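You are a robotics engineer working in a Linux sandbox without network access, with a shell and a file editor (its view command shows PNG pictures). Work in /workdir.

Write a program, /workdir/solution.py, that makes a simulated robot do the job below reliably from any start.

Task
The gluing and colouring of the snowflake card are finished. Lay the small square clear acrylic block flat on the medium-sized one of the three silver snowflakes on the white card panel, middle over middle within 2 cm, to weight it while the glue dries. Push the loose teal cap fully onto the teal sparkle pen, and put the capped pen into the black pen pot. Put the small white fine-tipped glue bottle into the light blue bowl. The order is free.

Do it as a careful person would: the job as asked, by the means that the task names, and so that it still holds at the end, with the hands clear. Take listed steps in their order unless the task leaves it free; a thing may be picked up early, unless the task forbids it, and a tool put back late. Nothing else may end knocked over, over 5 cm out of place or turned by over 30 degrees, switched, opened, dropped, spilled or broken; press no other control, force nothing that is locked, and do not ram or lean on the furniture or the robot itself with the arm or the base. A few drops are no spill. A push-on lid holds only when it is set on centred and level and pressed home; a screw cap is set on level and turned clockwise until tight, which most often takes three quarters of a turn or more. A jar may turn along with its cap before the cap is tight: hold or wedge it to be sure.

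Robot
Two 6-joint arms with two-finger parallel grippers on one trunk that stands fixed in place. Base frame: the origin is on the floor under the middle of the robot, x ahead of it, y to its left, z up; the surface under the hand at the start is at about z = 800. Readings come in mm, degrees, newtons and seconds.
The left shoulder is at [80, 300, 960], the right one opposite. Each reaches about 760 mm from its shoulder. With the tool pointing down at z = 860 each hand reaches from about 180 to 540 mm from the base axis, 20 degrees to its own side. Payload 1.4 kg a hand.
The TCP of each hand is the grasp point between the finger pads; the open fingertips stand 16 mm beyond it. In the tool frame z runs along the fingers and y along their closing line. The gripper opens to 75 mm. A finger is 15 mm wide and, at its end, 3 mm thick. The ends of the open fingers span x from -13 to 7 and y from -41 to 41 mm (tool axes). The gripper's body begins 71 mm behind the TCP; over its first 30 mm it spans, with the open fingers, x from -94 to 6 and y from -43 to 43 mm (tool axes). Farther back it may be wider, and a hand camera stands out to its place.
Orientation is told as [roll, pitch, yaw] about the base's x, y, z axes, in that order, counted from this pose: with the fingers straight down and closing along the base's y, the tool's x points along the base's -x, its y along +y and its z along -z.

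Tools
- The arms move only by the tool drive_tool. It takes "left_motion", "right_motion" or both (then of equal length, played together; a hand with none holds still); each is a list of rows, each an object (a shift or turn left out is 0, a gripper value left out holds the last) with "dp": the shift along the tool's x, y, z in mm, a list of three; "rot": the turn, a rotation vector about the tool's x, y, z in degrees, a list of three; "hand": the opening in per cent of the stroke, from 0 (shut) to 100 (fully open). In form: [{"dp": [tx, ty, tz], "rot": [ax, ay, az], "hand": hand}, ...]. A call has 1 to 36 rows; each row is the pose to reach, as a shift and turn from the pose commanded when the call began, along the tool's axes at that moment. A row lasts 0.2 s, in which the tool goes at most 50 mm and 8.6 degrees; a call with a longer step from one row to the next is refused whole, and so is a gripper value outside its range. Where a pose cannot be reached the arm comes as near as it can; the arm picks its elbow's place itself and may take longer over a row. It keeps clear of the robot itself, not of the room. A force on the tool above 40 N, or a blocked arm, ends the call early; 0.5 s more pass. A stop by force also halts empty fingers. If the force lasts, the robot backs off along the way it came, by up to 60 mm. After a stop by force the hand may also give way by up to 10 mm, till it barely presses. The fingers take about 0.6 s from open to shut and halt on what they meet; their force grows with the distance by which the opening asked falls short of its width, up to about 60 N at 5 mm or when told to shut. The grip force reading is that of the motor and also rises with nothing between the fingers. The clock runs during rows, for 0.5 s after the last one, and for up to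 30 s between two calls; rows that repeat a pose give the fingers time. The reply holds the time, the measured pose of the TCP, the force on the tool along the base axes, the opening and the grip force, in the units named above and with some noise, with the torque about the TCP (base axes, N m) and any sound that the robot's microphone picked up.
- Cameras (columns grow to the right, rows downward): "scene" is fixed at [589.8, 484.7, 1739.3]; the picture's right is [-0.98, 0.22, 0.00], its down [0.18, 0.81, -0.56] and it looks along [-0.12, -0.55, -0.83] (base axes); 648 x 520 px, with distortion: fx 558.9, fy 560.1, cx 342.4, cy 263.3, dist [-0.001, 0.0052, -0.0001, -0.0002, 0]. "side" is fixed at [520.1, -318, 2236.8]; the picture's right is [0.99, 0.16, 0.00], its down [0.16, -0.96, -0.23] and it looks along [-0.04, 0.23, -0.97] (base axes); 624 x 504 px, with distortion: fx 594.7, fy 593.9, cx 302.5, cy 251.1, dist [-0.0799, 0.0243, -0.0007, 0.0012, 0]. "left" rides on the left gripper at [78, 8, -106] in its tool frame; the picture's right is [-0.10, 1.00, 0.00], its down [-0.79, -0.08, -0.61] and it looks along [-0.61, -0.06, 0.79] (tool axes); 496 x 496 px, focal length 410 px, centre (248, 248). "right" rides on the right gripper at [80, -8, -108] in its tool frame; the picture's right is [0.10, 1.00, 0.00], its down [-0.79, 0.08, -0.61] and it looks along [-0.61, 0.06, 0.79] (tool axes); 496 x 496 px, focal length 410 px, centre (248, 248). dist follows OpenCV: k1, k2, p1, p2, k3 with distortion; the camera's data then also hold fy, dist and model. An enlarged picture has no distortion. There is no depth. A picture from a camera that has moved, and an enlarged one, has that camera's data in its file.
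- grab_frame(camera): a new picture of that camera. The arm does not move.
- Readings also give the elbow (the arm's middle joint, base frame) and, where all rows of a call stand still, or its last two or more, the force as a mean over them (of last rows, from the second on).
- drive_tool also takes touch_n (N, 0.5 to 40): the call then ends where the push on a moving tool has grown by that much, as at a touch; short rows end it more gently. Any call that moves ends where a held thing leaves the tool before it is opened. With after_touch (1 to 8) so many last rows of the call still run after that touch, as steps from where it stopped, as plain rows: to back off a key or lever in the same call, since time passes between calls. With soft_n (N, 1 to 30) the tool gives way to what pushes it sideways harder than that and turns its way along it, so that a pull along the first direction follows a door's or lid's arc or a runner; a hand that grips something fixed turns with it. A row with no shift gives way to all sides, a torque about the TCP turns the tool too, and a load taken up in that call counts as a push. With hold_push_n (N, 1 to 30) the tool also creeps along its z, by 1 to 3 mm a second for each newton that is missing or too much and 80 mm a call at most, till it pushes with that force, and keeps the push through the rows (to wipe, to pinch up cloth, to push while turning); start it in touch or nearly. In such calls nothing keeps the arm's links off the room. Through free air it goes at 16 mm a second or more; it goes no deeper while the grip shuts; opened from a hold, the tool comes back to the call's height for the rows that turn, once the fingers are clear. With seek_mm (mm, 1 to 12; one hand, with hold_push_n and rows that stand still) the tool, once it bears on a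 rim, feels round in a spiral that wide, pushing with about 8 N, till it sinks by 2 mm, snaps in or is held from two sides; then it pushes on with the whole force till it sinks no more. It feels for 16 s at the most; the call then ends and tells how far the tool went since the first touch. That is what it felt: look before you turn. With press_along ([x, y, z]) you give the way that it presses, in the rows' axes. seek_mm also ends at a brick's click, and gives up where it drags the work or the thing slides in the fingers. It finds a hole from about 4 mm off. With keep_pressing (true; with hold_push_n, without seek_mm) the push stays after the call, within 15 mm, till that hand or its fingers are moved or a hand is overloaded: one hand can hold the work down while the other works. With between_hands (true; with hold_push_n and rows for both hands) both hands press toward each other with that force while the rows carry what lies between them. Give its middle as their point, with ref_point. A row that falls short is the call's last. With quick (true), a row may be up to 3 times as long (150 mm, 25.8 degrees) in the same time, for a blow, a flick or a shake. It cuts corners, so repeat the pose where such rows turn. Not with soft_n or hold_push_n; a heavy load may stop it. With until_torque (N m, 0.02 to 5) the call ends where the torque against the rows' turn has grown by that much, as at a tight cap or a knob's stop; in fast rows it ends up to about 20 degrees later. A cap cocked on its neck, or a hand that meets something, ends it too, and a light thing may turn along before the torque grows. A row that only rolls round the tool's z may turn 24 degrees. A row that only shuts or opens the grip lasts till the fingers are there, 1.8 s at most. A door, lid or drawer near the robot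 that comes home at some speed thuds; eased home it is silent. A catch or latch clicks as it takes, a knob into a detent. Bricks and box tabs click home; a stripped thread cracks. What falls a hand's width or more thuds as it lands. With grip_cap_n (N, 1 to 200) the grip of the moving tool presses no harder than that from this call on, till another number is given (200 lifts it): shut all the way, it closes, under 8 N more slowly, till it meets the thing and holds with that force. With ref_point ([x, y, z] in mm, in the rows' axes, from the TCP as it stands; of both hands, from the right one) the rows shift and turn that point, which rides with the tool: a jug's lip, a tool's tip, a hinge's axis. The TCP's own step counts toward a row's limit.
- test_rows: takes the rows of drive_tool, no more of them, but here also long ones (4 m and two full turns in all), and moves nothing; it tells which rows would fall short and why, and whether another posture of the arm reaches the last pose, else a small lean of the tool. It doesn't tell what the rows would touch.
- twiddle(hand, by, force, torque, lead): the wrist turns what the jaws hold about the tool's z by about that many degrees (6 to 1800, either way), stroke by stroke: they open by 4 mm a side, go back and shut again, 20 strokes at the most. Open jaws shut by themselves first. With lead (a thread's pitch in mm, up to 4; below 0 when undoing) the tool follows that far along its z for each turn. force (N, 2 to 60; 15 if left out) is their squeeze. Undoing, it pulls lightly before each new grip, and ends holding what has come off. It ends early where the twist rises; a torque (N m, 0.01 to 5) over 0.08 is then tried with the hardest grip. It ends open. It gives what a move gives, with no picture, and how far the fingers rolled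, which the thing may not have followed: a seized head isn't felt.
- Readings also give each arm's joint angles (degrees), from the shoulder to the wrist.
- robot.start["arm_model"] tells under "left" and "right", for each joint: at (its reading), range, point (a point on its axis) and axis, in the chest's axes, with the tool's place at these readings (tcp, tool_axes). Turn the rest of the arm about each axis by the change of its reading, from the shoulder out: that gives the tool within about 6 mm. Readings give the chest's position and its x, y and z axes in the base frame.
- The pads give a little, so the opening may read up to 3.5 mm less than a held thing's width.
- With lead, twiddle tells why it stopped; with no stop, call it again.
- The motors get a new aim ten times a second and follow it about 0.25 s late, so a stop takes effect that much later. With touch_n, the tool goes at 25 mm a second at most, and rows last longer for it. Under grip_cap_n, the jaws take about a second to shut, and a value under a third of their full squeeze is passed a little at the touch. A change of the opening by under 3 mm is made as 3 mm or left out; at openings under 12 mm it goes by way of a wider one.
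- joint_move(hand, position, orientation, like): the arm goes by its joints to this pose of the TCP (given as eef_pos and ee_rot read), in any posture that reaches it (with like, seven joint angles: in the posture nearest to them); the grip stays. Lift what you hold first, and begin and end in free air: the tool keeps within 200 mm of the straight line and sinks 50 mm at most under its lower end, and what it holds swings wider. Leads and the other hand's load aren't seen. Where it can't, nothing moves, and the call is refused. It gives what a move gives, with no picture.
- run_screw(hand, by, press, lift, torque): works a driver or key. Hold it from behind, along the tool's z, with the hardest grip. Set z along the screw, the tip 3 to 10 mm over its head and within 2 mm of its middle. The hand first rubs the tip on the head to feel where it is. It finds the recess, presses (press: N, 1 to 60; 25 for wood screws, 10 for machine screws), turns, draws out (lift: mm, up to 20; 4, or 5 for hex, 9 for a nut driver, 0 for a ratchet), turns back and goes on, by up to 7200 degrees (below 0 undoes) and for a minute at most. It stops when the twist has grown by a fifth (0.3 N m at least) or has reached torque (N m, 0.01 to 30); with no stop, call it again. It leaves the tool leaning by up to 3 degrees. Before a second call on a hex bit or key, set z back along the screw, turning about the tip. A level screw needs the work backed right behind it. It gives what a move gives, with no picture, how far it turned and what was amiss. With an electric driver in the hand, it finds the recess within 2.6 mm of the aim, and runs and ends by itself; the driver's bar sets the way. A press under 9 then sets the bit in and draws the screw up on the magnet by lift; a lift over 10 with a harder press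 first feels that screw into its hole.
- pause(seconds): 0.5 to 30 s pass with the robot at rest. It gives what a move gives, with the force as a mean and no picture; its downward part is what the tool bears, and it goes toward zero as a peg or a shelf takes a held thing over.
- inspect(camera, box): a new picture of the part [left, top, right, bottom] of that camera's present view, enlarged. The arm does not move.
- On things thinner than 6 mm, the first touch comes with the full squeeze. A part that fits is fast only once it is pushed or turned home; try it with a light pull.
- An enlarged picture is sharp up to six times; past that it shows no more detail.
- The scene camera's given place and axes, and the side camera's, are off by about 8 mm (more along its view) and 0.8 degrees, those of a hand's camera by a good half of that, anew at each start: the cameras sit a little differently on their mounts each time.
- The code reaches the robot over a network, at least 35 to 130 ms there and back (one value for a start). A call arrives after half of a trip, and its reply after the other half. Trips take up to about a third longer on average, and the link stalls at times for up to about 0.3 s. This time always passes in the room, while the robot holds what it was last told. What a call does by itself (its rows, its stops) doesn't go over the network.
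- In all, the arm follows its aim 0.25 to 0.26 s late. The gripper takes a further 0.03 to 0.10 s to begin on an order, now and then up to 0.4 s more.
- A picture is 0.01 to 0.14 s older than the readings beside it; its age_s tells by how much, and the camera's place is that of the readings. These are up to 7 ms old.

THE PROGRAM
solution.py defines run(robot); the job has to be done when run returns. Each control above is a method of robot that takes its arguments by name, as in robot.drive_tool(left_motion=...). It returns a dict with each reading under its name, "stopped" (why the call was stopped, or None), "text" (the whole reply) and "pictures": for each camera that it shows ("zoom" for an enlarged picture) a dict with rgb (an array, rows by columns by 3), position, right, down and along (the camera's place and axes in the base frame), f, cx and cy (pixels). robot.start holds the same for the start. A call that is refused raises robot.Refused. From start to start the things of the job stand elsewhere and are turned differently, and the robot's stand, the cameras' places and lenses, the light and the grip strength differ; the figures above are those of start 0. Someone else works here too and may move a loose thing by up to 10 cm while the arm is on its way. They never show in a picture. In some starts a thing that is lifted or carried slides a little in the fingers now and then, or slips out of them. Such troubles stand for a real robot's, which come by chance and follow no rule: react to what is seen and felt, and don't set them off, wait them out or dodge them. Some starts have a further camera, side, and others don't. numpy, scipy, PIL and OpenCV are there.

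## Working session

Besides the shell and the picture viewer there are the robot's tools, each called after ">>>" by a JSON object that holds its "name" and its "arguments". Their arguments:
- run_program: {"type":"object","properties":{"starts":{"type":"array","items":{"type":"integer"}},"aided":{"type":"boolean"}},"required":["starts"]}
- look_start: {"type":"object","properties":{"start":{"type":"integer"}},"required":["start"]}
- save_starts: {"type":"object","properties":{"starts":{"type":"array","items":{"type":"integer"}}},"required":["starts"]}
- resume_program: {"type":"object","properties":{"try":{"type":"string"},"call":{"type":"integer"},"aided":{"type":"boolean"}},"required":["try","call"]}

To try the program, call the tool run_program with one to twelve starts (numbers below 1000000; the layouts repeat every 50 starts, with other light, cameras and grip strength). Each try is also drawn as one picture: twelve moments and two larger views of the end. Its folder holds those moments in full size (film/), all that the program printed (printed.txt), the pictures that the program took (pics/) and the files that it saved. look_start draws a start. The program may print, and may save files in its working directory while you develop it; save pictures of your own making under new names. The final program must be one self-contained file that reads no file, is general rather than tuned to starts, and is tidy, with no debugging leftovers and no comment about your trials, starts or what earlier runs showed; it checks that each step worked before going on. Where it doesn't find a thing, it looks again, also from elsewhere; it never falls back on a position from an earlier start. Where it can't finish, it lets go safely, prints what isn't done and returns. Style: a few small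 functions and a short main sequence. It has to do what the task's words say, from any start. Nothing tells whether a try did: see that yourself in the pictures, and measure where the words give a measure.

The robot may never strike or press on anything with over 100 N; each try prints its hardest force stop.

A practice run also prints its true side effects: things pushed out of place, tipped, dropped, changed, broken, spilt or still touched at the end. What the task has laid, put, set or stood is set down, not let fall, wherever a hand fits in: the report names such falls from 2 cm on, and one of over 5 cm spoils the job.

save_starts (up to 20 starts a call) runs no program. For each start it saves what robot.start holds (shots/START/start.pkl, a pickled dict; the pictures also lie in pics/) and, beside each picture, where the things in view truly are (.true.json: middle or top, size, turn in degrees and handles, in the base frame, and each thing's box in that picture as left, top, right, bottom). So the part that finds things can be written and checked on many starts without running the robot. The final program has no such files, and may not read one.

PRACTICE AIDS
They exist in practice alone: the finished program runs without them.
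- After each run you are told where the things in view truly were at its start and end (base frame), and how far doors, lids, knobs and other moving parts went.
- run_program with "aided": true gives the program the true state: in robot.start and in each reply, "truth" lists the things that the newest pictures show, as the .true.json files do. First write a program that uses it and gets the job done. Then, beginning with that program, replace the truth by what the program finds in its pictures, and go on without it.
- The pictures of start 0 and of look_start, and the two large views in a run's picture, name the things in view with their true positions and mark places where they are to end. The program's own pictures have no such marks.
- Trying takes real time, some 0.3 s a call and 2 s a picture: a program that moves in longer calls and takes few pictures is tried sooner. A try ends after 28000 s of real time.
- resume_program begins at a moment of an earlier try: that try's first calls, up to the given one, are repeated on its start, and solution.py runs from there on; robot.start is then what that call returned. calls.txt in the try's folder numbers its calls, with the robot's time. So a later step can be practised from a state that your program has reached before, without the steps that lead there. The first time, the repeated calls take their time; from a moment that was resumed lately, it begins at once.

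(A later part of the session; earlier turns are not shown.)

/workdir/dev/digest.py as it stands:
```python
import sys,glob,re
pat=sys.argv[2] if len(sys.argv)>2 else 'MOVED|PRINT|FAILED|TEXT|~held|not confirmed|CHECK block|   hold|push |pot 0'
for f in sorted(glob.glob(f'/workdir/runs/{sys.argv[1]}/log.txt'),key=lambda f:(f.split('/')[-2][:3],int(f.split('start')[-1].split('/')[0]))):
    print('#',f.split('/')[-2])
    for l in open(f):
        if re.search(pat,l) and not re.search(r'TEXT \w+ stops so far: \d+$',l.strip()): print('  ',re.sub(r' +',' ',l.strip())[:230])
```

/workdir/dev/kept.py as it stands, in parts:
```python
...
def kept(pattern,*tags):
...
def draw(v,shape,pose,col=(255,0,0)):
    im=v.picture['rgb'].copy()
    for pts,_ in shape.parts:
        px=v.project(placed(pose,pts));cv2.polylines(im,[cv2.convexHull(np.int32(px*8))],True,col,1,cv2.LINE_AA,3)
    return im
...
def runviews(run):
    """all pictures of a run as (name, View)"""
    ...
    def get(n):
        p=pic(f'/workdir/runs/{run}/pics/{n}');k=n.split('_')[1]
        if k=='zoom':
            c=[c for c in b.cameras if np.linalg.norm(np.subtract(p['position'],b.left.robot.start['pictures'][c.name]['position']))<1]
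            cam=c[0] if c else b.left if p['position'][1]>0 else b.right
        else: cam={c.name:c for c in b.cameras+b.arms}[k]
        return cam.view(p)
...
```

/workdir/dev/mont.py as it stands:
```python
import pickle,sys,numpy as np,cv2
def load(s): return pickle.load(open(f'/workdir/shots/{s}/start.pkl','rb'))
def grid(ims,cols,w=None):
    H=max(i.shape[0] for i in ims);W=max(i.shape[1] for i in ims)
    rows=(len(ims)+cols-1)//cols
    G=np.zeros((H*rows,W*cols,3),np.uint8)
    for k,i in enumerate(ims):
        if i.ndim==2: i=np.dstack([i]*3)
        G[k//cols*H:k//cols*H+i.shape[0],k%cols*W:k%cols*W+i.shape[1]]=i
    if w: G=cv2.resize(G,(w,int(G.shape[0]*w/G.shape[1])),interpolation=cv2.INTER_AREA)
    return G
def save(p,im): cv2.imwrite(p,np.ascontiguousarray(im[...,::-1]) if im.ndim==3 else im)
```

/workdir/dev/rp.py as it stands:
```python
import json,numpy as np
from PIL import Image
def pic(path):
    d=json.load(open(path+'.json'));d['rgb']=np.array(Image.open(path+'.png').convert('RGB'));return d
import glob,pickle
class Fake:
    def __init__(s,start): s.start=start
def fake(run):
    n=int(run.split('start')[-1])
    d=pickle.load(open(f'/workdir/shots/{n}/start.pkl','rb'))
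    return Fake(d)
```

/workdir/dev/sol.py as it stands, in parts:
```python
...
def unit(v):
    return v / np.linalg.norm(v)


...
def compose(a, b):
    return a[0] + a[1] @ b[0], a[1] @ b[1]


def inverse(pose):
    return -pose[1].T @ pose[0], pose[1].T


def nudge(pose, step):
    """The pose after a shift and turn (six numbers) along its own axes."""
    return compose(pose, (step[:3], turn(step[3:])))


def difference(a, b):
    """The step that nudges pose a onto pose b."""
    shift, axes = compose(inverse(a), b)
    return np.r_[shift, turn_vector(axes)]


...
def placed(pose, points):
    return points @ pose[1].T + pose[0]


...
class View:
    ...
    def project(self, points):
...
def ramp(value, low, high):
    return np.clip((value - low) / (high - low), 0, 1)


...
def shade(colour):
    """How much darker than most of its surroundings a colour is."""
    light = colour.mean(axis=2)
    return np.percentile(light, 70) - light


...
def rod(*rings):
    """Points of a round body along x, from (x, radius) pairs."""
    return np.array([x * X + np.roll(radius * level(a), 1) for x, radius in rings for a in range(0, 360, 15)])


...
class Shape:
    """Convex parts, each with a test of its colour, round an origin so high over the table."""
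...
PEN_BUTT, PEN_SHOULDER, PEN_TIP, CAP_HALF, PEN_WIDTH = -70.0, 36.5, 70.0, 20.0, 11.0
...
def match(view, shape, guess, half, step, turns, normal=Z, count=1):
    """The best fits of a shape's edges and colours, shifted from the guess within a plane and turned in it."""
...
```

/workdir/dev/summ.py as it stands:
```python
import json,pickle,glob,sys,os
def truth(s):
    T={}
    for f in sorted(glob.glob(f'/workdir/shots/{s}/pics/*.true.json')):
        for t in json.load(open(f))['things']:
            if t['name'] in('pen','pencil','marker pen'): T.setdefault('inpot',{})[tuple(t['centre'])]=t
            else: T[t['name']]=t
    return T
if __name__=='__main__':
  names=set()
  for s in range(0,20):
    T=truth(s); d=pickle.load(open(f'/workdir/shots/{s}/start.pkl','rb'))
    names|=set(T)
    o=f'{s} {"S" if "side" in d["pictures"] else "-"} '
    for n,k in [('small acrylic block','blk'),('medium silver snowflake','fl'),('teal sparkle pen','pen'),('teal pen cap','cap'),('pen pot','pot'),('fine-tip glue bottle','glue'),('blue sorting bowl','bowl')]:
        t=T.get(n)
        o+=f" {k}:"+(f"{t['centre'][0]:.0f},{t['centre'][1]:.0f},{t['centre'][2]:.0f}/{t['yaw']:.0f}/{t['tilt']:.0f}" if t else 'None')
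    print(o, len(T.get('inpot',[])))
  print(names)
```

>>> {"name": "run_program", "arguments": {"starts": [28,29,30,34,35,36], "aided": true}}

```text
start 28: the program ran to its end; ended at 400 s after 272 calls; force stops 0; side effects: none; picture: runs/034_start28/film.png
truly, at the start (base frame, mm): small acrylic block middle [544.0, 129.0, 805.0], turned -174.0 degrees; medium silver snowflake middle [727.0, 103.0, 804.0], turned -88.0 degrees; teal sparkle pen middle [495.0, 199.0, 806.0], turned -90.0 degrees; pen pot middle [442.0, 415.0, 849.0], turned 162.0 degrees; fine-tip glue bottle middle [575.0, -20.0, 812.0], turned -90.0 degrees; blue sorting bowl middle [485.0, -275.0, 821.0], turned 14.0 degrees; pencil middle [418.0, 393.0, 889.0], turned 43.0 degrees; pen middle [447.0, 387.0, 875.0], turned 98.0 degrees; marker pen middle [457.0, 408.0, 871.0], turned -92.0 degrees; pen middle [416.0, 425.0, 875.0], turned -16.0 degrees; pen middle [435.0, 443.0, 875.0], turned -78.0 degrees; pencil middle [465.0, 437.0, 889.0], turned -136.0 degrees; teal pen cap middle [560.0, 230.0, 820.0], turned -90.0 degrees; large acrylic block middle [655.0, 375.0, 806.0], turned -82.0 degrees; silver sparkle pen middle [664.0, -268.0, 806.0], turned 95.0 degrees; silver pen cap middle [669.0, -324.0, 806.0], turned 95.0 degrees
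truly, at the end (base frame, mm): small acrylic block middle [544.0, 129.0, 805.0], turned -174.0 degrees; medium silver snowflake middle [727.0, 103.0, 804.0], turned -88.0 degrees; teal sparkle pen middle [437.0, 415.0, 873.0], turned -22.0 degrees; pen pot middle [442.0, 415.0, 849.0], turned 162.0 degrees; fine-tip glue bottle middle [575.0, -20.0, 812.0], turned -90.0 degrees; blue sorting bowl middle [485.0, -275.0, 821.0], turned 14.0 degrees; teal pen cap middle [437.0, 415.0, 929.0], turned -113.0 degrees; pencil middle [418.0, 393.0, 889.0], turned 43.0 degrees; pen middle [416.0, 425.0, 875.0], turned -16.0 degrees; pen middle [447.0, 387.0, 875.0], turned 98.0 degrees; pen middle [435.0, 443.0, 875.0], turned -78.0 degrees; pencil middle [465.0, 437.0, 889.0], turned -136.0 degrees; marker pen middle [457.0, 408.0, 871.0], turned -91.0 degrees

start 29: the program ran to its end; ended at 455 s after 306 calls; force stops 0; side effects: none; picture: runs/034_start29/film.png
truly, at the start (base frame, mm): small acrylic block middle [521.0, -43.0, 805.0], turned -5.0 degrees; medium silver snowflake middle [727.0, 3.0, 804.0], turned -88.0 degrees; teal sparkle pen middle [495.0, 99.0, 806.0], turned -90.0 degrees; pen pot middle [446.0, 286.0, 849.0], turned 162.0 degrees; fine-tip glue bottle middle [575.0, -120.0, 812.0], turned -90.0 degrees; blue sorting bowl middle [443.0, -253.0, 821.0], turned -157.0 degrees; pen middle [420.0, 296.0, 875.0], turned -16.0 degrees; pencil middle [422.0, 265.0, 889.0], turned 43.0 degrees; pen middle [439.0, 314.0, 875.0], turned -78.0 degrees; pen middle [451.0, 258.0, 875.0], turned 98.0 degrees; marker pen middle [461.0, 279.0, 871.0], turned -92.0 degrees; pencil middle [470.0, 308.0, 889.0], turned -136.0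 degrees; silver sparkle pen middle [664.0, -368.0, 806.0], turned 95.0 degrees; glue nozzle middle [615.0, -120.0, 812.0], turned -90.0 degrees; silver pen cap middle [669.0, -424.0, 806.0], turned 95.0 degrees; teal pen cap middle [560.0, 130.0, 820.0], turned -90.0 degrees
truly, at the end (base frame, mm): small acrylic block middle [521.0, -43.0, 805.0], turned -5.0 degrees; medium silver snowflake middle [727.0, 3.0, 804.0], turned -88.0 degrees; teal sparkle pen middle [448.0, 284.0, 873.0], turned -66.0 degrees; pen pot middle [446.0, 286.0, 849.0], turned 162.0 degrees; fine-tip glue bottle middle [575.0, -120.0, 812.0], turned -90.0 degrees; blue sorting bowl middle [443.0, -253.0, 821.0], turned -157.0 degrees; teal pen cap middle [448.0, 284.0, 929.0], turned -113.0 degrees; pencil middle [422.0, 265.0, 889.0], turned 43.0 degrees; pen middle [420.0, 296.0, 875.0], turned -16.0 degrees; pen middle [439.0, 314.0, 875.0], turned -78.0 degrees; pencil middle [470.0, 308.0, 889.0], turned -136.0 degrees; pen middle [451.0, 258.0, 875.0], turned 98.0 degrees; marker pen middle [462.0, 278.0, 871.0], turned -92.0 degrees

start 30: the program ran to its end; ended at 845 s after 560 calls; force stops 0; side effects: none; picture: runs/034_start30/film.png
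truly, at the start (base frame, mm): small acrylic block middle [442.0, -58.0, 805.0], turned 5.0 degrees; medium silver snowflake middle [677.0, -47.0, 804.0], turned -88.0 degrees; teal sparkle pen middle [445.0, 49.0, 806.0], turned -90.0 degrees; pen pot middle [398.0, 298.0, 849.0], turned -87.0 degrees; fine-tip glue bottle middle [525.0, -170.0, 812.0], turned -90.0 degrees; blue sorting bowl middle [450.0, -348.0, 821.0], turned 49.0 degrees; pencil middle [427.0, 284.0, 889.0], turned 154.0 degrees; pen middle [422.0, 313.0, 875.0], turned -151.0 degrees; marker pen middle [399.0, 315.0, 871.0], turned 20.0 degrees; pen middle [399.0, 270.0, 875.0], turned 95.0 degrees; pen middle [375.0, 281.0, 875.0], turned 33.0 degrees; pencil middle [369.0, 312.0, 889.0], turned -25.0 degrees; large acrylic block middle [605.0, 225.0, 806.0], turned -82.0 degrees; white background card middle [620.0, 350.0, 800.0], turned -94.0 degrees; glue nozzle middle [565.0, -170.0, 812.0], turned -90.0 degrees; teal pen cap middle [510.0, 80.0, 820.0], turned -90.0 degrees
truly, at the end (base frame, mm): small acrylic block middle [442.0, -58.0, 805.0], turned 5.0 degrees; medium silver snowflake middle [677.0, -47.0, 804.0], turned -88.0 degrees; teal sparkle pen middle [423.0, 116.0, 806.0], turned -80.0 degrees; pen pot middle [398.0, 298.0, 849.0], turned -87.0 degrees; fine-tip glue bottle middle [525.0, -170.0, 812.0], turned -90.0 degrees; blue sorting bowl middle [450.0, -348.0, 821.0], turned 49.0 degrees; pencil middle [369.0, 312.0, 889.0], turned -25.0 degrees; pen middle [375.0, 281.0, 875.0], turned 33.0 degrees; pencil middle [427.0, 284.0, 889.0], turned 154.0 degrees; pen middle [399.0, 270.0, 875.0], turned 95.0 degrees; marker pen middle [399.0, 315.0, 871.0],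 turned 20.0 degrees; pen middle [422.0, 313.0, 875.0], turned -151.0 degrees; teal pen cap middle [394.0, 47.0, 806.0], turned 2.0 degrees; glue nozzle middle [565.0, -170.0, 812.0], turned -90.0 degrees; silver sparkle pen middle [614.0, -418.0, 806.0], turned 95.0 degrees; large acrylic block middle [605.0, 225.0, 806.0], turned -82.0 degrees

start 34: the program ran to its end; ended at 513 s after 350 calls; force stops 0; side effects: none; picture: runs/034_start34/film.png
truly, at the start (base frame, mm): small acrylic block middle [469.0, -6.0, 805.0], turned -131.0 degrees; medium silver snowflake middle [627.0, 53.0, 804.0], turned -88.0 degrees; teal sparkle pen middle [395.0, 149.0, 806.0], turned -90.0 degrees; pen pot middle [393.0, 289.0, 849.0], turned 154.0 degrees; fine-tip glue bottle middle [475.0, -70.0, 812.0], turned -90.0 degrees; blue sorting bowl middle [441.0, -226.0, 821.0], turned -95.0 degrees; pencil middle [419.0, 307.0, 889.0], turned -144.0 degrees; large acrylic block middle [555.0, 325.0, 806.0], turned -82.0 degrees; marker pen middle [407.0, 280.0, 871.0], turned -99.0 degrees; pen middle [390.0, 318.0, 875.0], turned -86.0 degrees; pen middle [394.0, 261.0, 875.0], turned 90.0 degrees; pen middle [368.0, 302.0, 875.0], turned -24.0 degrees; teal pen cap middle [460.0, 180.0, 820.0], turned -90.0 degrees; pencil middle [367.0, 271.0, 889.0], turned 35.0 degrees; cream note card middle [655.0, 325.0, 800.0], turned -87.0 degrees; white background card middle [570.0, 450.0, 800.0], turned -94.0 degrees
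truly, at the end (base frame, mm): small acrylic block middle [469.0, -6.0, 805.0], turned -131.0 degrees; medium silver snowflake middle [627.0, 52.0, 804.0], turned -88.0 degrees; teal sparkle pen middle [396.0, 291.0, 873.0], turned -49.0 degrees; pen pot middle [393.0, 289.0, 849.0], turned 154.0 degrees; fine-tip glue bottle middle [475.0, -70.0, 812.0], turned -90.0 degrees; blue sorting bowl middle [441.0, -226.0, 821.0], turned -95.0 degrees; teal pen cap middle [396.0, 291.0, 929.0], turned -36.0 degrees; pencil middle [367.0, 271.0, 889.0], turned 35.0 degrees; pen middle [368.0, 302.0, 875.0], turned -24.0 degrees; pen middle [390.0, 318.0, 875.0], turned -86.0 degrees; pencil middle [419.0, 307.0, 889.0], turned -144.0 degrees; pen middle [394.0, 261.0, 875.0], turned 90.0 degrees; marker pen middle [407.0, 280.0, 871.0], turned -99.0 degrees; large acrylic block middle [555.0, 325.0, 806.0], turned -82.0 degrees; silver sparkle pen middle [564.0, -318.0, 806.0], turned 95.0 degrees; silver pen cap middle [569.0, -374.0, 806.0], turned 95.0 degrees

start 35: the program ran to its end; ended at 292 s after 197 calls; force stops 0; side effects: none; picture: runs/034_start35/film.png
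truly, at the start (base frame, mm): small acrylic block middle [475.0, 0.0, 805.0], turned 60.0 degrees; medium silver snowflake middle [727.0, 53.0, 804.0], turned -88.0 degrees; teal sparkle pen middle [495.0, 149.0, 806.0], turned -90.0 degrees; pen pot middle [493.0, 300.0, 849.0], turned -169.0 degrees; fine-tip glue bottle middle [575.0, -70.0, 812.0], turned -90.0 degrees; blue sorting bowl middle [516.0, -286.0, 821.0], turned -44.0 degrees; pen middle [465.0, 296.0, 875.0], turned 13.0 degrees; pen middle [473.0, 321.0, 875.0], turned -49.0 degrees; pencil middle [483.0, 270.0, 889.0], turned 72.0 degrees; pencil middle [503.0, 330.0, 889.0], turned -107.0 degrees; marker pen middle [510.0, 301.0, 871.0], turned -63.0 degrees; pen middle [511.0, 278.0, 875.0], turned 127.0 degrees; silver sparkle pen middle [664.0, -318.0, 806.0], turned 95.0 degrees; teal pen cap middle [560.0, 180.0, 820.0], turned -90.0 degrees; silver pen cap middle [669.0, -374.0, 806.0], turned 95.0 degrees; gold sparkle pen middle [701.0, -322.0, 806.0], turned 98.0 degrees
truly, at the end (base frame, mm): small acrylic block middle [475.0, 0.0, 805.0], turned 60.0 degrees; medium silver snowflake middle [727.0, 53.0, 804.0], turned -88.0 degrees; teal sparkle pen middle [367.0, 250.0, 806.0], turned 170.0 degrees; pen pot middle [493.0, 300.0, 849.0], turned -169.0 degrees; fine-tip glue bottle middle [575.0, -70.0, 812.0], turned -90.0 degrees; blue sorting bowl middle [516.0, -286.0, 821.0], turned -44.0 degrees; pen middle [465.0, 296.0, 875.0], turned 13.0 degrees; pen middle [473.0, 321.0, 875.0], turned -49.0 degrees; pencil middle [483.0, 270.0, 889.0], turned 72.0 degrees; pencil middle [503.0, 330.0, 889.0], turned -107.0 degrees; teal pen cap middle [314.0, 267.0, 806.0],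 turned -108.0 degrees; pen middle [511.0, 278.0, 875.0], turned 127.0 degrees; marker pen middle [510.0, 301.0, 871.0], turned -63.0 degrees

start 36: the program ran to its end; ended at 322 s after 240 calls; force stops 0; side effects: none; picture: runs/034_start36/film.png
truly, at the start (base frame, mm): small acrylic block middle [511.0, -67.0, 805.0], turned -3.0 degrees; medium silver snowflake middle [727.0, 3.0, 804.0], turned -88.0 degrees; teal sparkle pen middle [495.0, 99.0, 806.0], turned -90.0 degrees; pen pot middle [459.0, 303.0, 849.0], turned 176.0 degrees; fine-tip glue bottle middle [575.0, -120.0, 812.0], turned -90.0 degrees; blue sorting bowl middle [413.0, -255.0, 821.0], turned 165.0 degrees; pen middle [431.0, 306.0, 875.0], turned -2.0 degrees; pencil middle [441.0, 276.0, 889.0], turned 57.0 degrees; pen middle [445.0, 328.0, 875.0], turned -64.0 degrees; pen middle [471.0, 277.0, 875.0], turned 112.0 degrees; marker pen middle [475.0, 300.0, 871.0], turned -77.0 degrees; pencil middle [476.0, 330.0, 889.0], turned -122.0 degrees; silver sparkle pen middle [664.0, -368.0, 806.0], turned 95.0 degrees; glue nozzle middle [615.0, -120.0, 812.0], turned -90.0 degrees; teal pen cap middle [560.0, 130.0, 820.0], turned -90.0 degrees; silver pen cap middle [669.0, -424.0, 806.0], turned 95.0 degrees
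truly, at the end (base frame, mm): small acrylic block middle [511.0, -67.0, 805.0], turned -3.0 degrees; medium silver snowflake middle [727.0, 3.0, 804.0], turned -88.0 degrees; teal sparkle pen middle [456.0, 306.0, 873.0], turned -26.0 degrees; pen pot middle [459.0, 303.0, 849.0], turned 176.0 degrees; fine-tip glue bottle middle [575.0, -120.0, 812.0], turned -90.0 degrees; blue sorting bowl middle [413.0, -255.0, 821.0], turned 165.0 degrees; teal pen cap middle [456.0, 306.0, 929.0], turned -13.0 degrees; pencil middle [441.0, 276.0, 889.0], turned 57.0 degrees; pen middle [431.0, 306.0, 875.0], turned -2.0 degrees; pen middle [445.0, 328.0, 875.0], turned -64.0 degrees; pencil middle [476.0, 330.0, 889.0], turned -122.0 degrees; pen middle [471.0, 277.0, 875.0], turned 112.0 degrees; marker pen middle [475.0, 300.0, 871.0], turned -77.0 degrees
```

```bash
cd /workdir; python3 dev/digest.py '034_*' 'MOVED|PRINT|CRASH|TEXT|mouth|lift|== set|push|~held' | grep -v "joint 4 at its end" | cut -c1-150
```

```text
# 034_start28
   181s lift pen@[496.6 199.5 805.5]/90:0.62 left h0 p80 a10 -> left cpu0.4
   236s lift cap@[561.6 230. 820. ]/0:0.56 left h-30 p61 a0 -> left cpu0.2
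   PRINT induced drop CAP [468. 95.3 986.5]
   TEXT left heard: thud
   249s PRINT Setback: the left hand has lost the cap.
   278s lift cap@[427.4 82.6 805.3]/-141:0.74 left h180 p80 a0 -> left cpu0.2
   mouth near True
   push 15.0 ['stopped', 'text', 'time', 'chest position', 'chest axes', 'truth', 'pictures', 'arm_model', 'heard']
   ~held teal sparkle pen left off in tool by [ 6.8 -0.6 -4.2] left 376.8
   ~held teal sparkle pen left off in tool by [ 1.7 -1.2 2.1] scene 392.3
   400s PRINT Done.
# 034_start29
   182s lift pen@[494.6 98.5 805.5]/90:0.63 left h180 p90 a-20 -> left cpu0.4
   241s lift cap@[559.6 130. 820. ]/0:0.66 left h-20 p61 a0 -> left cpu0.4
   PRINT induced drop CAP [ 481. 52.4 1039.6]
   TEXT left heard: thud
   253s PRINT Setback: the left hand has lost the cap.
   285s lift cap@[463.9 -2. 805.3]/-57:0.67 left h0 p42 a0.0 -> left cpu0.5
   == set_down 305s [-15. -25. 103. 68. 80. -10.] [ 16. 9. 62. 71. 100. 8.]
   305s PRINT Setback: the cap had to be moved first.
   329s lift cap@[446.5 33.8 805.3]/-70:0.63 left h0 p80 a0 -> left cpu0.3
   mouth near False
   push 15.0 ['stopped', 'text', 'time', 'chest position', 'chest axes', 'truth', 'pictures', 'arm_model', 'heard']
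   454s PRINT Done.
# 034_start30
   163s lift pen@[446.1 49.7 805.5]/90:0.58 left h180 p80 a-30 -> left cpu0.4
   216s lift cap@[511.1 80.2 820. ]/0:0.44 left h-90 p61 a0 -> left cpu0.3
   PRINT induced drop CAP [ 433.8 92.7 1046.8]
   TEXT left heard: thud
   231s PRINT Setback: the left hand has lost the cap.
   == set_down 297s [-15. -26. 102. 69. 80. -14.] [-15. -25. 102. 69. 81. -10.]
   322s lift cap@[648.4 28.6 809.3]/72:0.53 right h340 p37 a0.0 -> right cpu6.6
   == set_down 344s [-14. -26. 102. 69. 80. -13.] [-15. -25. 102. 69. 80. -11.]
   344s PRINT Setback: the cap had to be moved first.
   370s lift pen@[382.5 26.4 805.5]/70:0.51 left h180 p80 a-20 -> left cpu0.4
   426s lift cap@[490.6 76.1 805.3]/172:0.52 left h180 p80 a0 -> left cpu0.2
   mouth near True
   ~held teal pen cap left off in tool by [ 5.6 1.8 -8.5] right 452.8
   ~held teal pen cap left off in tool by [ 11.1 1.3 -14.6] right 469.6
   473s PRINT Setback: the cap is not seen in the left hand.
   507s PRINT Setback: the cap is not seen in the left hand.
   == set_down 540s [-13. -26. 102. 69. 81. -13.] [13. 11. 61. 74. 96. 13.]
   == set_down 600s [-13. -26. 103. 68. 82. -13.] [-15. -26. 103. 68. 80. -11.]
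   626s lift pen@[423. 117.6 805.5]/10:0.62 left h0 p80 a10 -> left cpu0.7
   676s lift cap@[396.9 51.6 805.3]/90:0.57 left h180 p80 a0 -> left cpu0.2
   ~held teal pen cap left off in tool by [-1.1 -1.6 0.2] left 676.0
   mouth near True
   ~held teal pen cap left off in tool by [ 7.1 1. -8.7] right 700.9
   ~held teal pen cap left off in tool by [ 12.2 1.8 -15.1] right 704.0
   708s PRINT Setback: the cap is not seen in the left hand.
   743s PRINT Setback: the cap is not seen in the left hand.
   == set_down 777s [-14. -26. 102. 69. 81. -13.] [13. 11. 62. 73. 96. 13.]
   == set_down 836s [-14. -26. 102. 68. 81. -13.] [-15. -25. 102. 69. 80. -10.]
   845s PRINT Not done: the pen is not capped and in the pot.
# 034_start34
   185s lift pen@[395.6 150.3 805.5]/90:0.53 right h0 p50 a0.0 -> right cpu0.3
   == set_down 208s [-13. -25. 101. 69. 83. -11.] [-15. -27. 103. 67. 81. -11.]
   208s PRINT Setback: the pen had to be moved first.
   236s lift pen@[348.5 3.1 805.5]/70:0.58 left h180 p80 a-20 -> left cpu0.4
   293s lift cap@[461.6 180.3 820. ]/0:0.45 left h50 p50 a0 -> left cpu0.7
   PRINT induced drop CAP [ 426.1 9.1 1037.5]
   TEXT left heard: thud, thud
   304s PRINT Setback: the left hand has lost the cap.
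   338s lift cap@[558.8 105. 809.3]/-149:0.54 left h180 p60 a0.0 -> left cpu0.3
   == set_down 362s [-16. -26. 102. 69. 79. -10.] [14. 10. 62. 72. 99. 13.]
   362s PRINT Setback: the cap had to be moved first.
   384s lift cap@[348.1 0.7 805.3]/-90:0.55 left h0 p80 a0 -> left cpu0.2
   mouth near True
   push 15.0 ['stopped', 'text', 'time', 'chest position', 'chest axes', 'truth', 'pictures', 'arm_model', 'heard']
   ~held teal pen cap left off in tool by [-6.8 1.4 -4.6] right 434.2
   512s PRINT Done.
# 034_start35
   167s lift pen@[496.4 149.7 805.5]/90:0.68 left h0 p80 a10 -> left cpu0.5
   217s lift cap@[561.4 181.3 820. ]/0:0.51 left h40 p61 a0 -> left cpu0.6
   push 15.0 ['stopped', 'text', 'time', 'chest position', 'chest axes', 'truth', 'pictures', 'arm_model', 'heard']
   PRINT induced drop CAPPED_PEN [ 458.3 219.8 1054.7]
   TEXT left heard: thud, thud
   283s PRINT Setback: the left hand has lost the pen.
   292s PRINT Done.
# 034_start36
   174s lift pen@[496.7 100.1 805.5]/90:0.54 left h180 p80 a-30 -> left cpu0.5
   229s lift cap@[562.2 131.6 820. ]/0:0.65 left h-80 p61 a0 -> left cpu0.2
   push 15.0 ['stopped', 'text', 'time', 'chest position', 'chest axes', 'truth', 'pictures', 'arm_model', 'heard']
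   322s PRINT Done.
```

```bash
cd /workdir; grep -n "hold \|creep\|mouth" runs/034_start30/log.txt | cut -c1-200 | head -30; cd dev; cat > k31.py <<'E'
from kept import *
import sys
run=sys.argv[1];b,names,get=runviews(run)
print([n for n in names if 'zoom' not in n][-70:])
ns=sys.argv[2:]
if ns: save('/workdir/v/a.png',grid([get(n).picture['rgb'] for n in ns],4,1600))
E
timeout 100 python3 k31.py 034_start30
```

```text
66:  mouth near True
67:   hold cap [0.05, 0.39] [-6.2  0.2 -6.7  0.   3.6  1.6]
95:  mouth near True
['028_left', '032_left', '038_left', '042_left', '049_right', '053_right', '058_right', '062_right', '066_right', '071_right', '094_scene', '102_left', '118_left', '119_right', '135_left', '170_right', '171_left', '208_right', '248_left', '264_left', '265_right', '286_left', '298_left', '309_right', '310_left', '312_right', '313_left', '315_right', '316_left', '318_right', '319_left', '321_right', '322_left', '324_right', '325_left', '327_right', '328_left', '330_right', '331_left', '333_right', '334_left', '336_right', '337_left', '339_right', '340_left', '350_right', '351_left', '367_right', '368_left', '399_right', '400_left', '446_left', '460_left', '461_right', '477_left', '487_left', '499_right', '500_left', '502_right', '503_left', '505_right', '506_left', '508_right', '509_left', '511_right', '512_left', '529_right', '530_left', '569_right', '570_left']
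```

```bash
cd /workdir/dev; timeout 100 python3 k31.py 034_start30 309_right 310_left 321_right 322_left 333_right 334_left 339_right 340_left >/dev/null
```

```text
(no output)
```

View /workdir/v/a.png

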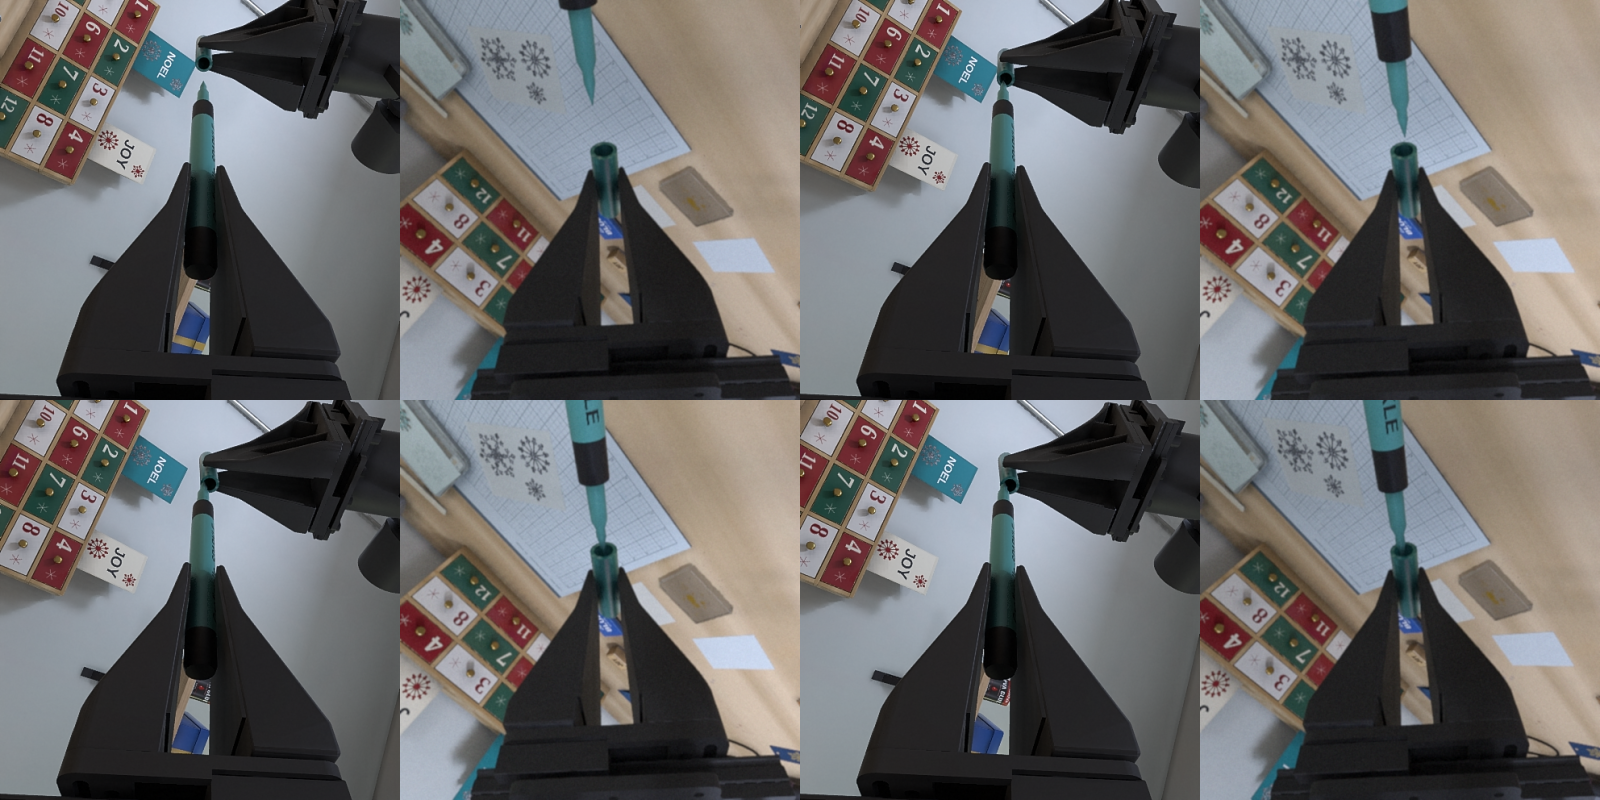

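```bash
cd /workdir/dev; cat > k32.py <<'E'
from kept import *
def tri(views, shape, pose,turn=True):
    shape = replace(shape, parts=[(points, dull if test is black else test) for points, test in shape.parts])
    for half, step, angle in ((14, 0.7, 2.5), (7, 0.45, 1.0), (7, 0.35, 0.3)):
        scores = []
        for view in views:
            found = match(view, shape, pose, half, step, angle * np.arange(-4, 5) if turn else [0], unit(view.pose[0] - pose[0]))[0]
            pose = found.pose if found.score > 0.2 else pose
            scores.append(found.score)
    return pose, scores
def dark(c): return ramp(shade(c),0.3,0.9)
SH={f'L{L}{t.__name__[:3]}':Shape('cap',5.3,[(rod((CAP_HALF-L,5.3),(CAP_HALF-0.01,5.3)),vivid),(rod((CAP_HALF,3.7)),t)],range(1),.3) for L in (0.1,6,12) for t in (any_colour,)}
ims=[]
for run,tag,vs,T,hold,hand in kept('03[24]*','mouth'):
    b,names,get=runviews(run);v0=vs[0]
    held=compose(inverse(hand),hold)
    near=run!='034_start29' and not (run=='032_start24' and T['teal pen cap']['yaw']==180)
    if (held[1][0,0]>0)!=near: held=nudge(held,np.r_[0,0,0,Y*180])
    L=[n for n in names if 'zoom' not in n]
    i0=[i for i,n in enumerate(L) if n.endswith('left') and np.allclose(get(n).picture['position'],v0.picture['position'],atol=.01)][-1]
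    for k in (0,2,4,6,8):
        R,Lf=get(L[i0+1+2*k]),get(L[i0+2+2*k])
        tool=compose(Lf.pose,inverse(nudge(b.left.mount,b.left.errors[15:21])));p=compose(tool,held);o=f'{run} {k}'
        for nm,sh in SH.items():
            q,sc=tri([R,Lf],sh,p,False);o+=f' | {nm} {np.round(sc,2).tolist()} {difference(p,q)[:3]}'
            if nm=='L6any' and k in(0,6):
                for v in (R,Lf):
                    px=v.project(placed(q,20*X)).astype(int).clip(40,455);ims.append(cv2.resize(draw(v,sh,q)[px[1]-40:px[1]+40,px[0]-40:px[0]+40],None,fx=2.5,fy=2.5))
        print(o)
save('/workdir/v/a.png',grid(ims,8))
E
timeout 500 python3 k32.py
```

```text
032_start24 0 | L0.1any [0.15, 0.55] [-1.2  0.  -1.1] | L6any [0.2, 0.39] [-1.1  0.  -1. ] | L12any [0.28, 0.28] [-5.2  0.3  5.8]
032_start24 2 | L0.1any [0.21, 0.44] [-4.9  0.   5.2] | L6any [0.29, 0.31] [-7.3 -0.5  7.3] | L12any [0.29, 0.24] [-5.1  0.4  5.7]
032_start24 4 | L0.1any [0.12, 0.56] [-1.2  0.  -1.1] | L6any [0.1, 0.39] [-1.1  0.  -1. ] | L12any [0.19, 0.37] [-1.1  0.  -1. ]
032_start24 6 | L0.1any [0.06, 0.55] [-1.2  0.  -1.1] | L6any [0.31, 0.22] [-9.1  0.2  9.8] | L12any [0.18, 0.37] [-1.1  0.  -1. ]
032_start24 8 | L0.1any [0.05, 0.54] [-1.2  0.  -1.1] | L6any [0.13, 0.38] [-1.1  0.  -1. ] | L12any [0.17, 0.41] [-1.   0.  -0.9]
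032_start24 0 | L0.1any [0.65, 0.03] [0.3 1.  0.7] | L6any [0.37, 0.05] [0.4 1.3 0.8] | L12any [0.39, 0.16] [0.4 1.3 0.9]
032_start24 2 | L0.1any [0.67, 0.03] [0.3 0.8 0.8] | L6any [0.4, 0.05] [0.4 1.1 0.8] | L12any [0.4, 0.17] [0.4 1.1 0.9]
032_start24 4 | L0.1any [0.52, 0.02] [0.4 1.1 0.8] | L6any [0.39, 0.05] [0.4 1.1 0.8] | L12any [0.41, 0.14] [0.4 1.2 0.8]
032_start24 6 | L0.1any [0.1, 0.02] [0. 0. 0.] | L6any [0.12, 0.04] [0. 0. 0.] | L12any [0.14, 0.14] [0. 0. 0.]
032_start24 8 | L0.1any [0.07, 0.01] [0. 0. 0.] | L6any [0.1, 0.04] [0. 0. 0.] | L12any [0.1, 0.15] [0. 0. 0.]
034_start28 0 | L0.1any [0.56, 0.48] [-2.2  0.3 -4.1] | L6any [0.43, 0.28] [-2.2  0.7 -4. ] | L12any [0.45, 0.45] [-2.2  0.3 -4.1]
034_start28 2 | L0.1any [0.62, 0.44] [-2.2  0.4 -4.1] | L6any [0.49, 0.33] [-2.   0.4 -3.6] | L12any [0.45, 0.4] [-2.3  0.4 -4. ]
034_start28 4 | L0.1any [0.59, 0.35] [-2.4  0.3 -3.8] | L6any [0.48, 0.3] [-2.1  0.6 -3.6] | L12any [0.44, 0.36] [-2.2  0.3 -3.5]
034_start28 6 | L0.1any [0.41, 0.08] [-1.5 -3.1 -2.7] | L6any [0.38, 0.1] [-1.5 -3.2 -2.5] | L12any [0.34, 0.12] [-3.  -2.4 -2.4]
034_start28 8 | L0.1any [0.08, 0.09] [0. 0. 0.] | L6any [0.14, 0.1] [0. 0. 0.] | L12any [0.14, 0.25] [ 0.1  0.  -0.1]
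034_start29 0 | L0.1any [0.63, 0.05] [-0.2 -0.5  1.1] | L6any [0.45, 0.22] [-1.  -0.5  1.2] | L12any [0.4, 0.21] [-0.5 -0.5  1.1]
034_start29 2 | L0.1any [0.58, 0.05] [-0.3 -0.5  1.4] | L6any [0.38, 0.24] [-0.9 -0.6  1.2] | L12any [0.38, 0.21] [-0.5 -0.5  0.9]
034_start29 4 | L0.1any [0.46, 0.04] [-0.3 -0.4  1.5] | L6any [0.36, 0.22] [-1.  -0.5  1.3] | L12any [0.32, 0.18] [-0.3 -0.4  1.5]
034_start29 6 | L0.1any [0.05, 0.03] [0. 0. 0.] | L6any [0.06, 0.18] [0. 0. 0.] | L12any [0.0, 0.37] [-14.6  -1.2 -14.5]
034_start29 8 | L0.1any [0.21, 0.03] [-0.3 -0.5  1.5] | L6any [0.1, 0.02] [  5.8  10.5 -15.2] | L12any [0.0, 0.14] [ -5.6  -2.6 -25.5]
034_start30 0 | L0.1any [0.65, 0.58] [-0.7  0.   0.5] | L6any [0.48, 0.38] [-0.5 -0.   0.4] | L12any [0.44, 0.39] [-0.7  0.   0.6]
034_start30 2 | L0.1any [0.64, 0.58] [-0.6  0.1  0.6] | L6any [0.45, 0.37] [-0.6  0.1  0.6] | L12any [0.41, 0.38] [-0.6  0.1  0.6]
034_start30 4 | L0.1any [0.49, 0.56] [-0.8  0.1  0.5] | L6any [0.39, 0.36] [-0.6  0.1  0.6] | L12any [0.39, 0.37] [-0.8  0.1  0.2]
034_start30 6 | L0.1any [0.52, 0.59] [-0.8 -0.1  0.3] | L6any [0.43, 0.37] [-0.5 -0.2  0.4] | L12any [0.38, 0.37] [-0.6 -0.3  0.5]
034_start30 8 | L0.1any [0.49, 0.56] [-1.5 -0.3 -0.2] | L6any [0.35, 0.34] [-1.2 -0.4  0. ] | L12any [0.36, 0.38] [-1.2 -0.3 -0.3]
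034_start30 0 | L0.1any [0.64, 0.58] [ 1.  -0.1  0.3] | L6any [0.44, 0.34] [ 1.1 -0.2  0.6] | L12any [0.41, 0.35] [ 1.1 -0.2  0.6]
034_start30 2 | L0.1any [0.67, 0.59] [ 0.7 -0.4  0. ] | L6any [0.46, 0.42] [ 1.  -0.   0.3] | L12any [0.42, 0.38] [ 0.8 -0.3  0. ]
034_start30 4 | L0.1any [0.65, 0.58] [ 0.8 -0.3  0.3] | L6any [0.5, 0.38] [ 1.1 -0.1  0.3] | L12any [0.42, 0.38] [ 0.8 -0.3  0.3]
034_start30 6 | L0.1any [0.0, 0.01] [0. 0. 0.] | L6any [0.0, 0.01] [0. 0. 0.] | L12any [0.0, 0.02] [0. 0. 0.]Traceback (most recent call last):
  File "/workdir/dev/k32.py", line 22, in <module>
    R,Lf=get(L[i0+1+2*k]),get(L[i0+2+2*k])
             ~^^^^^^^^^^
IndexError: list index out of range
```

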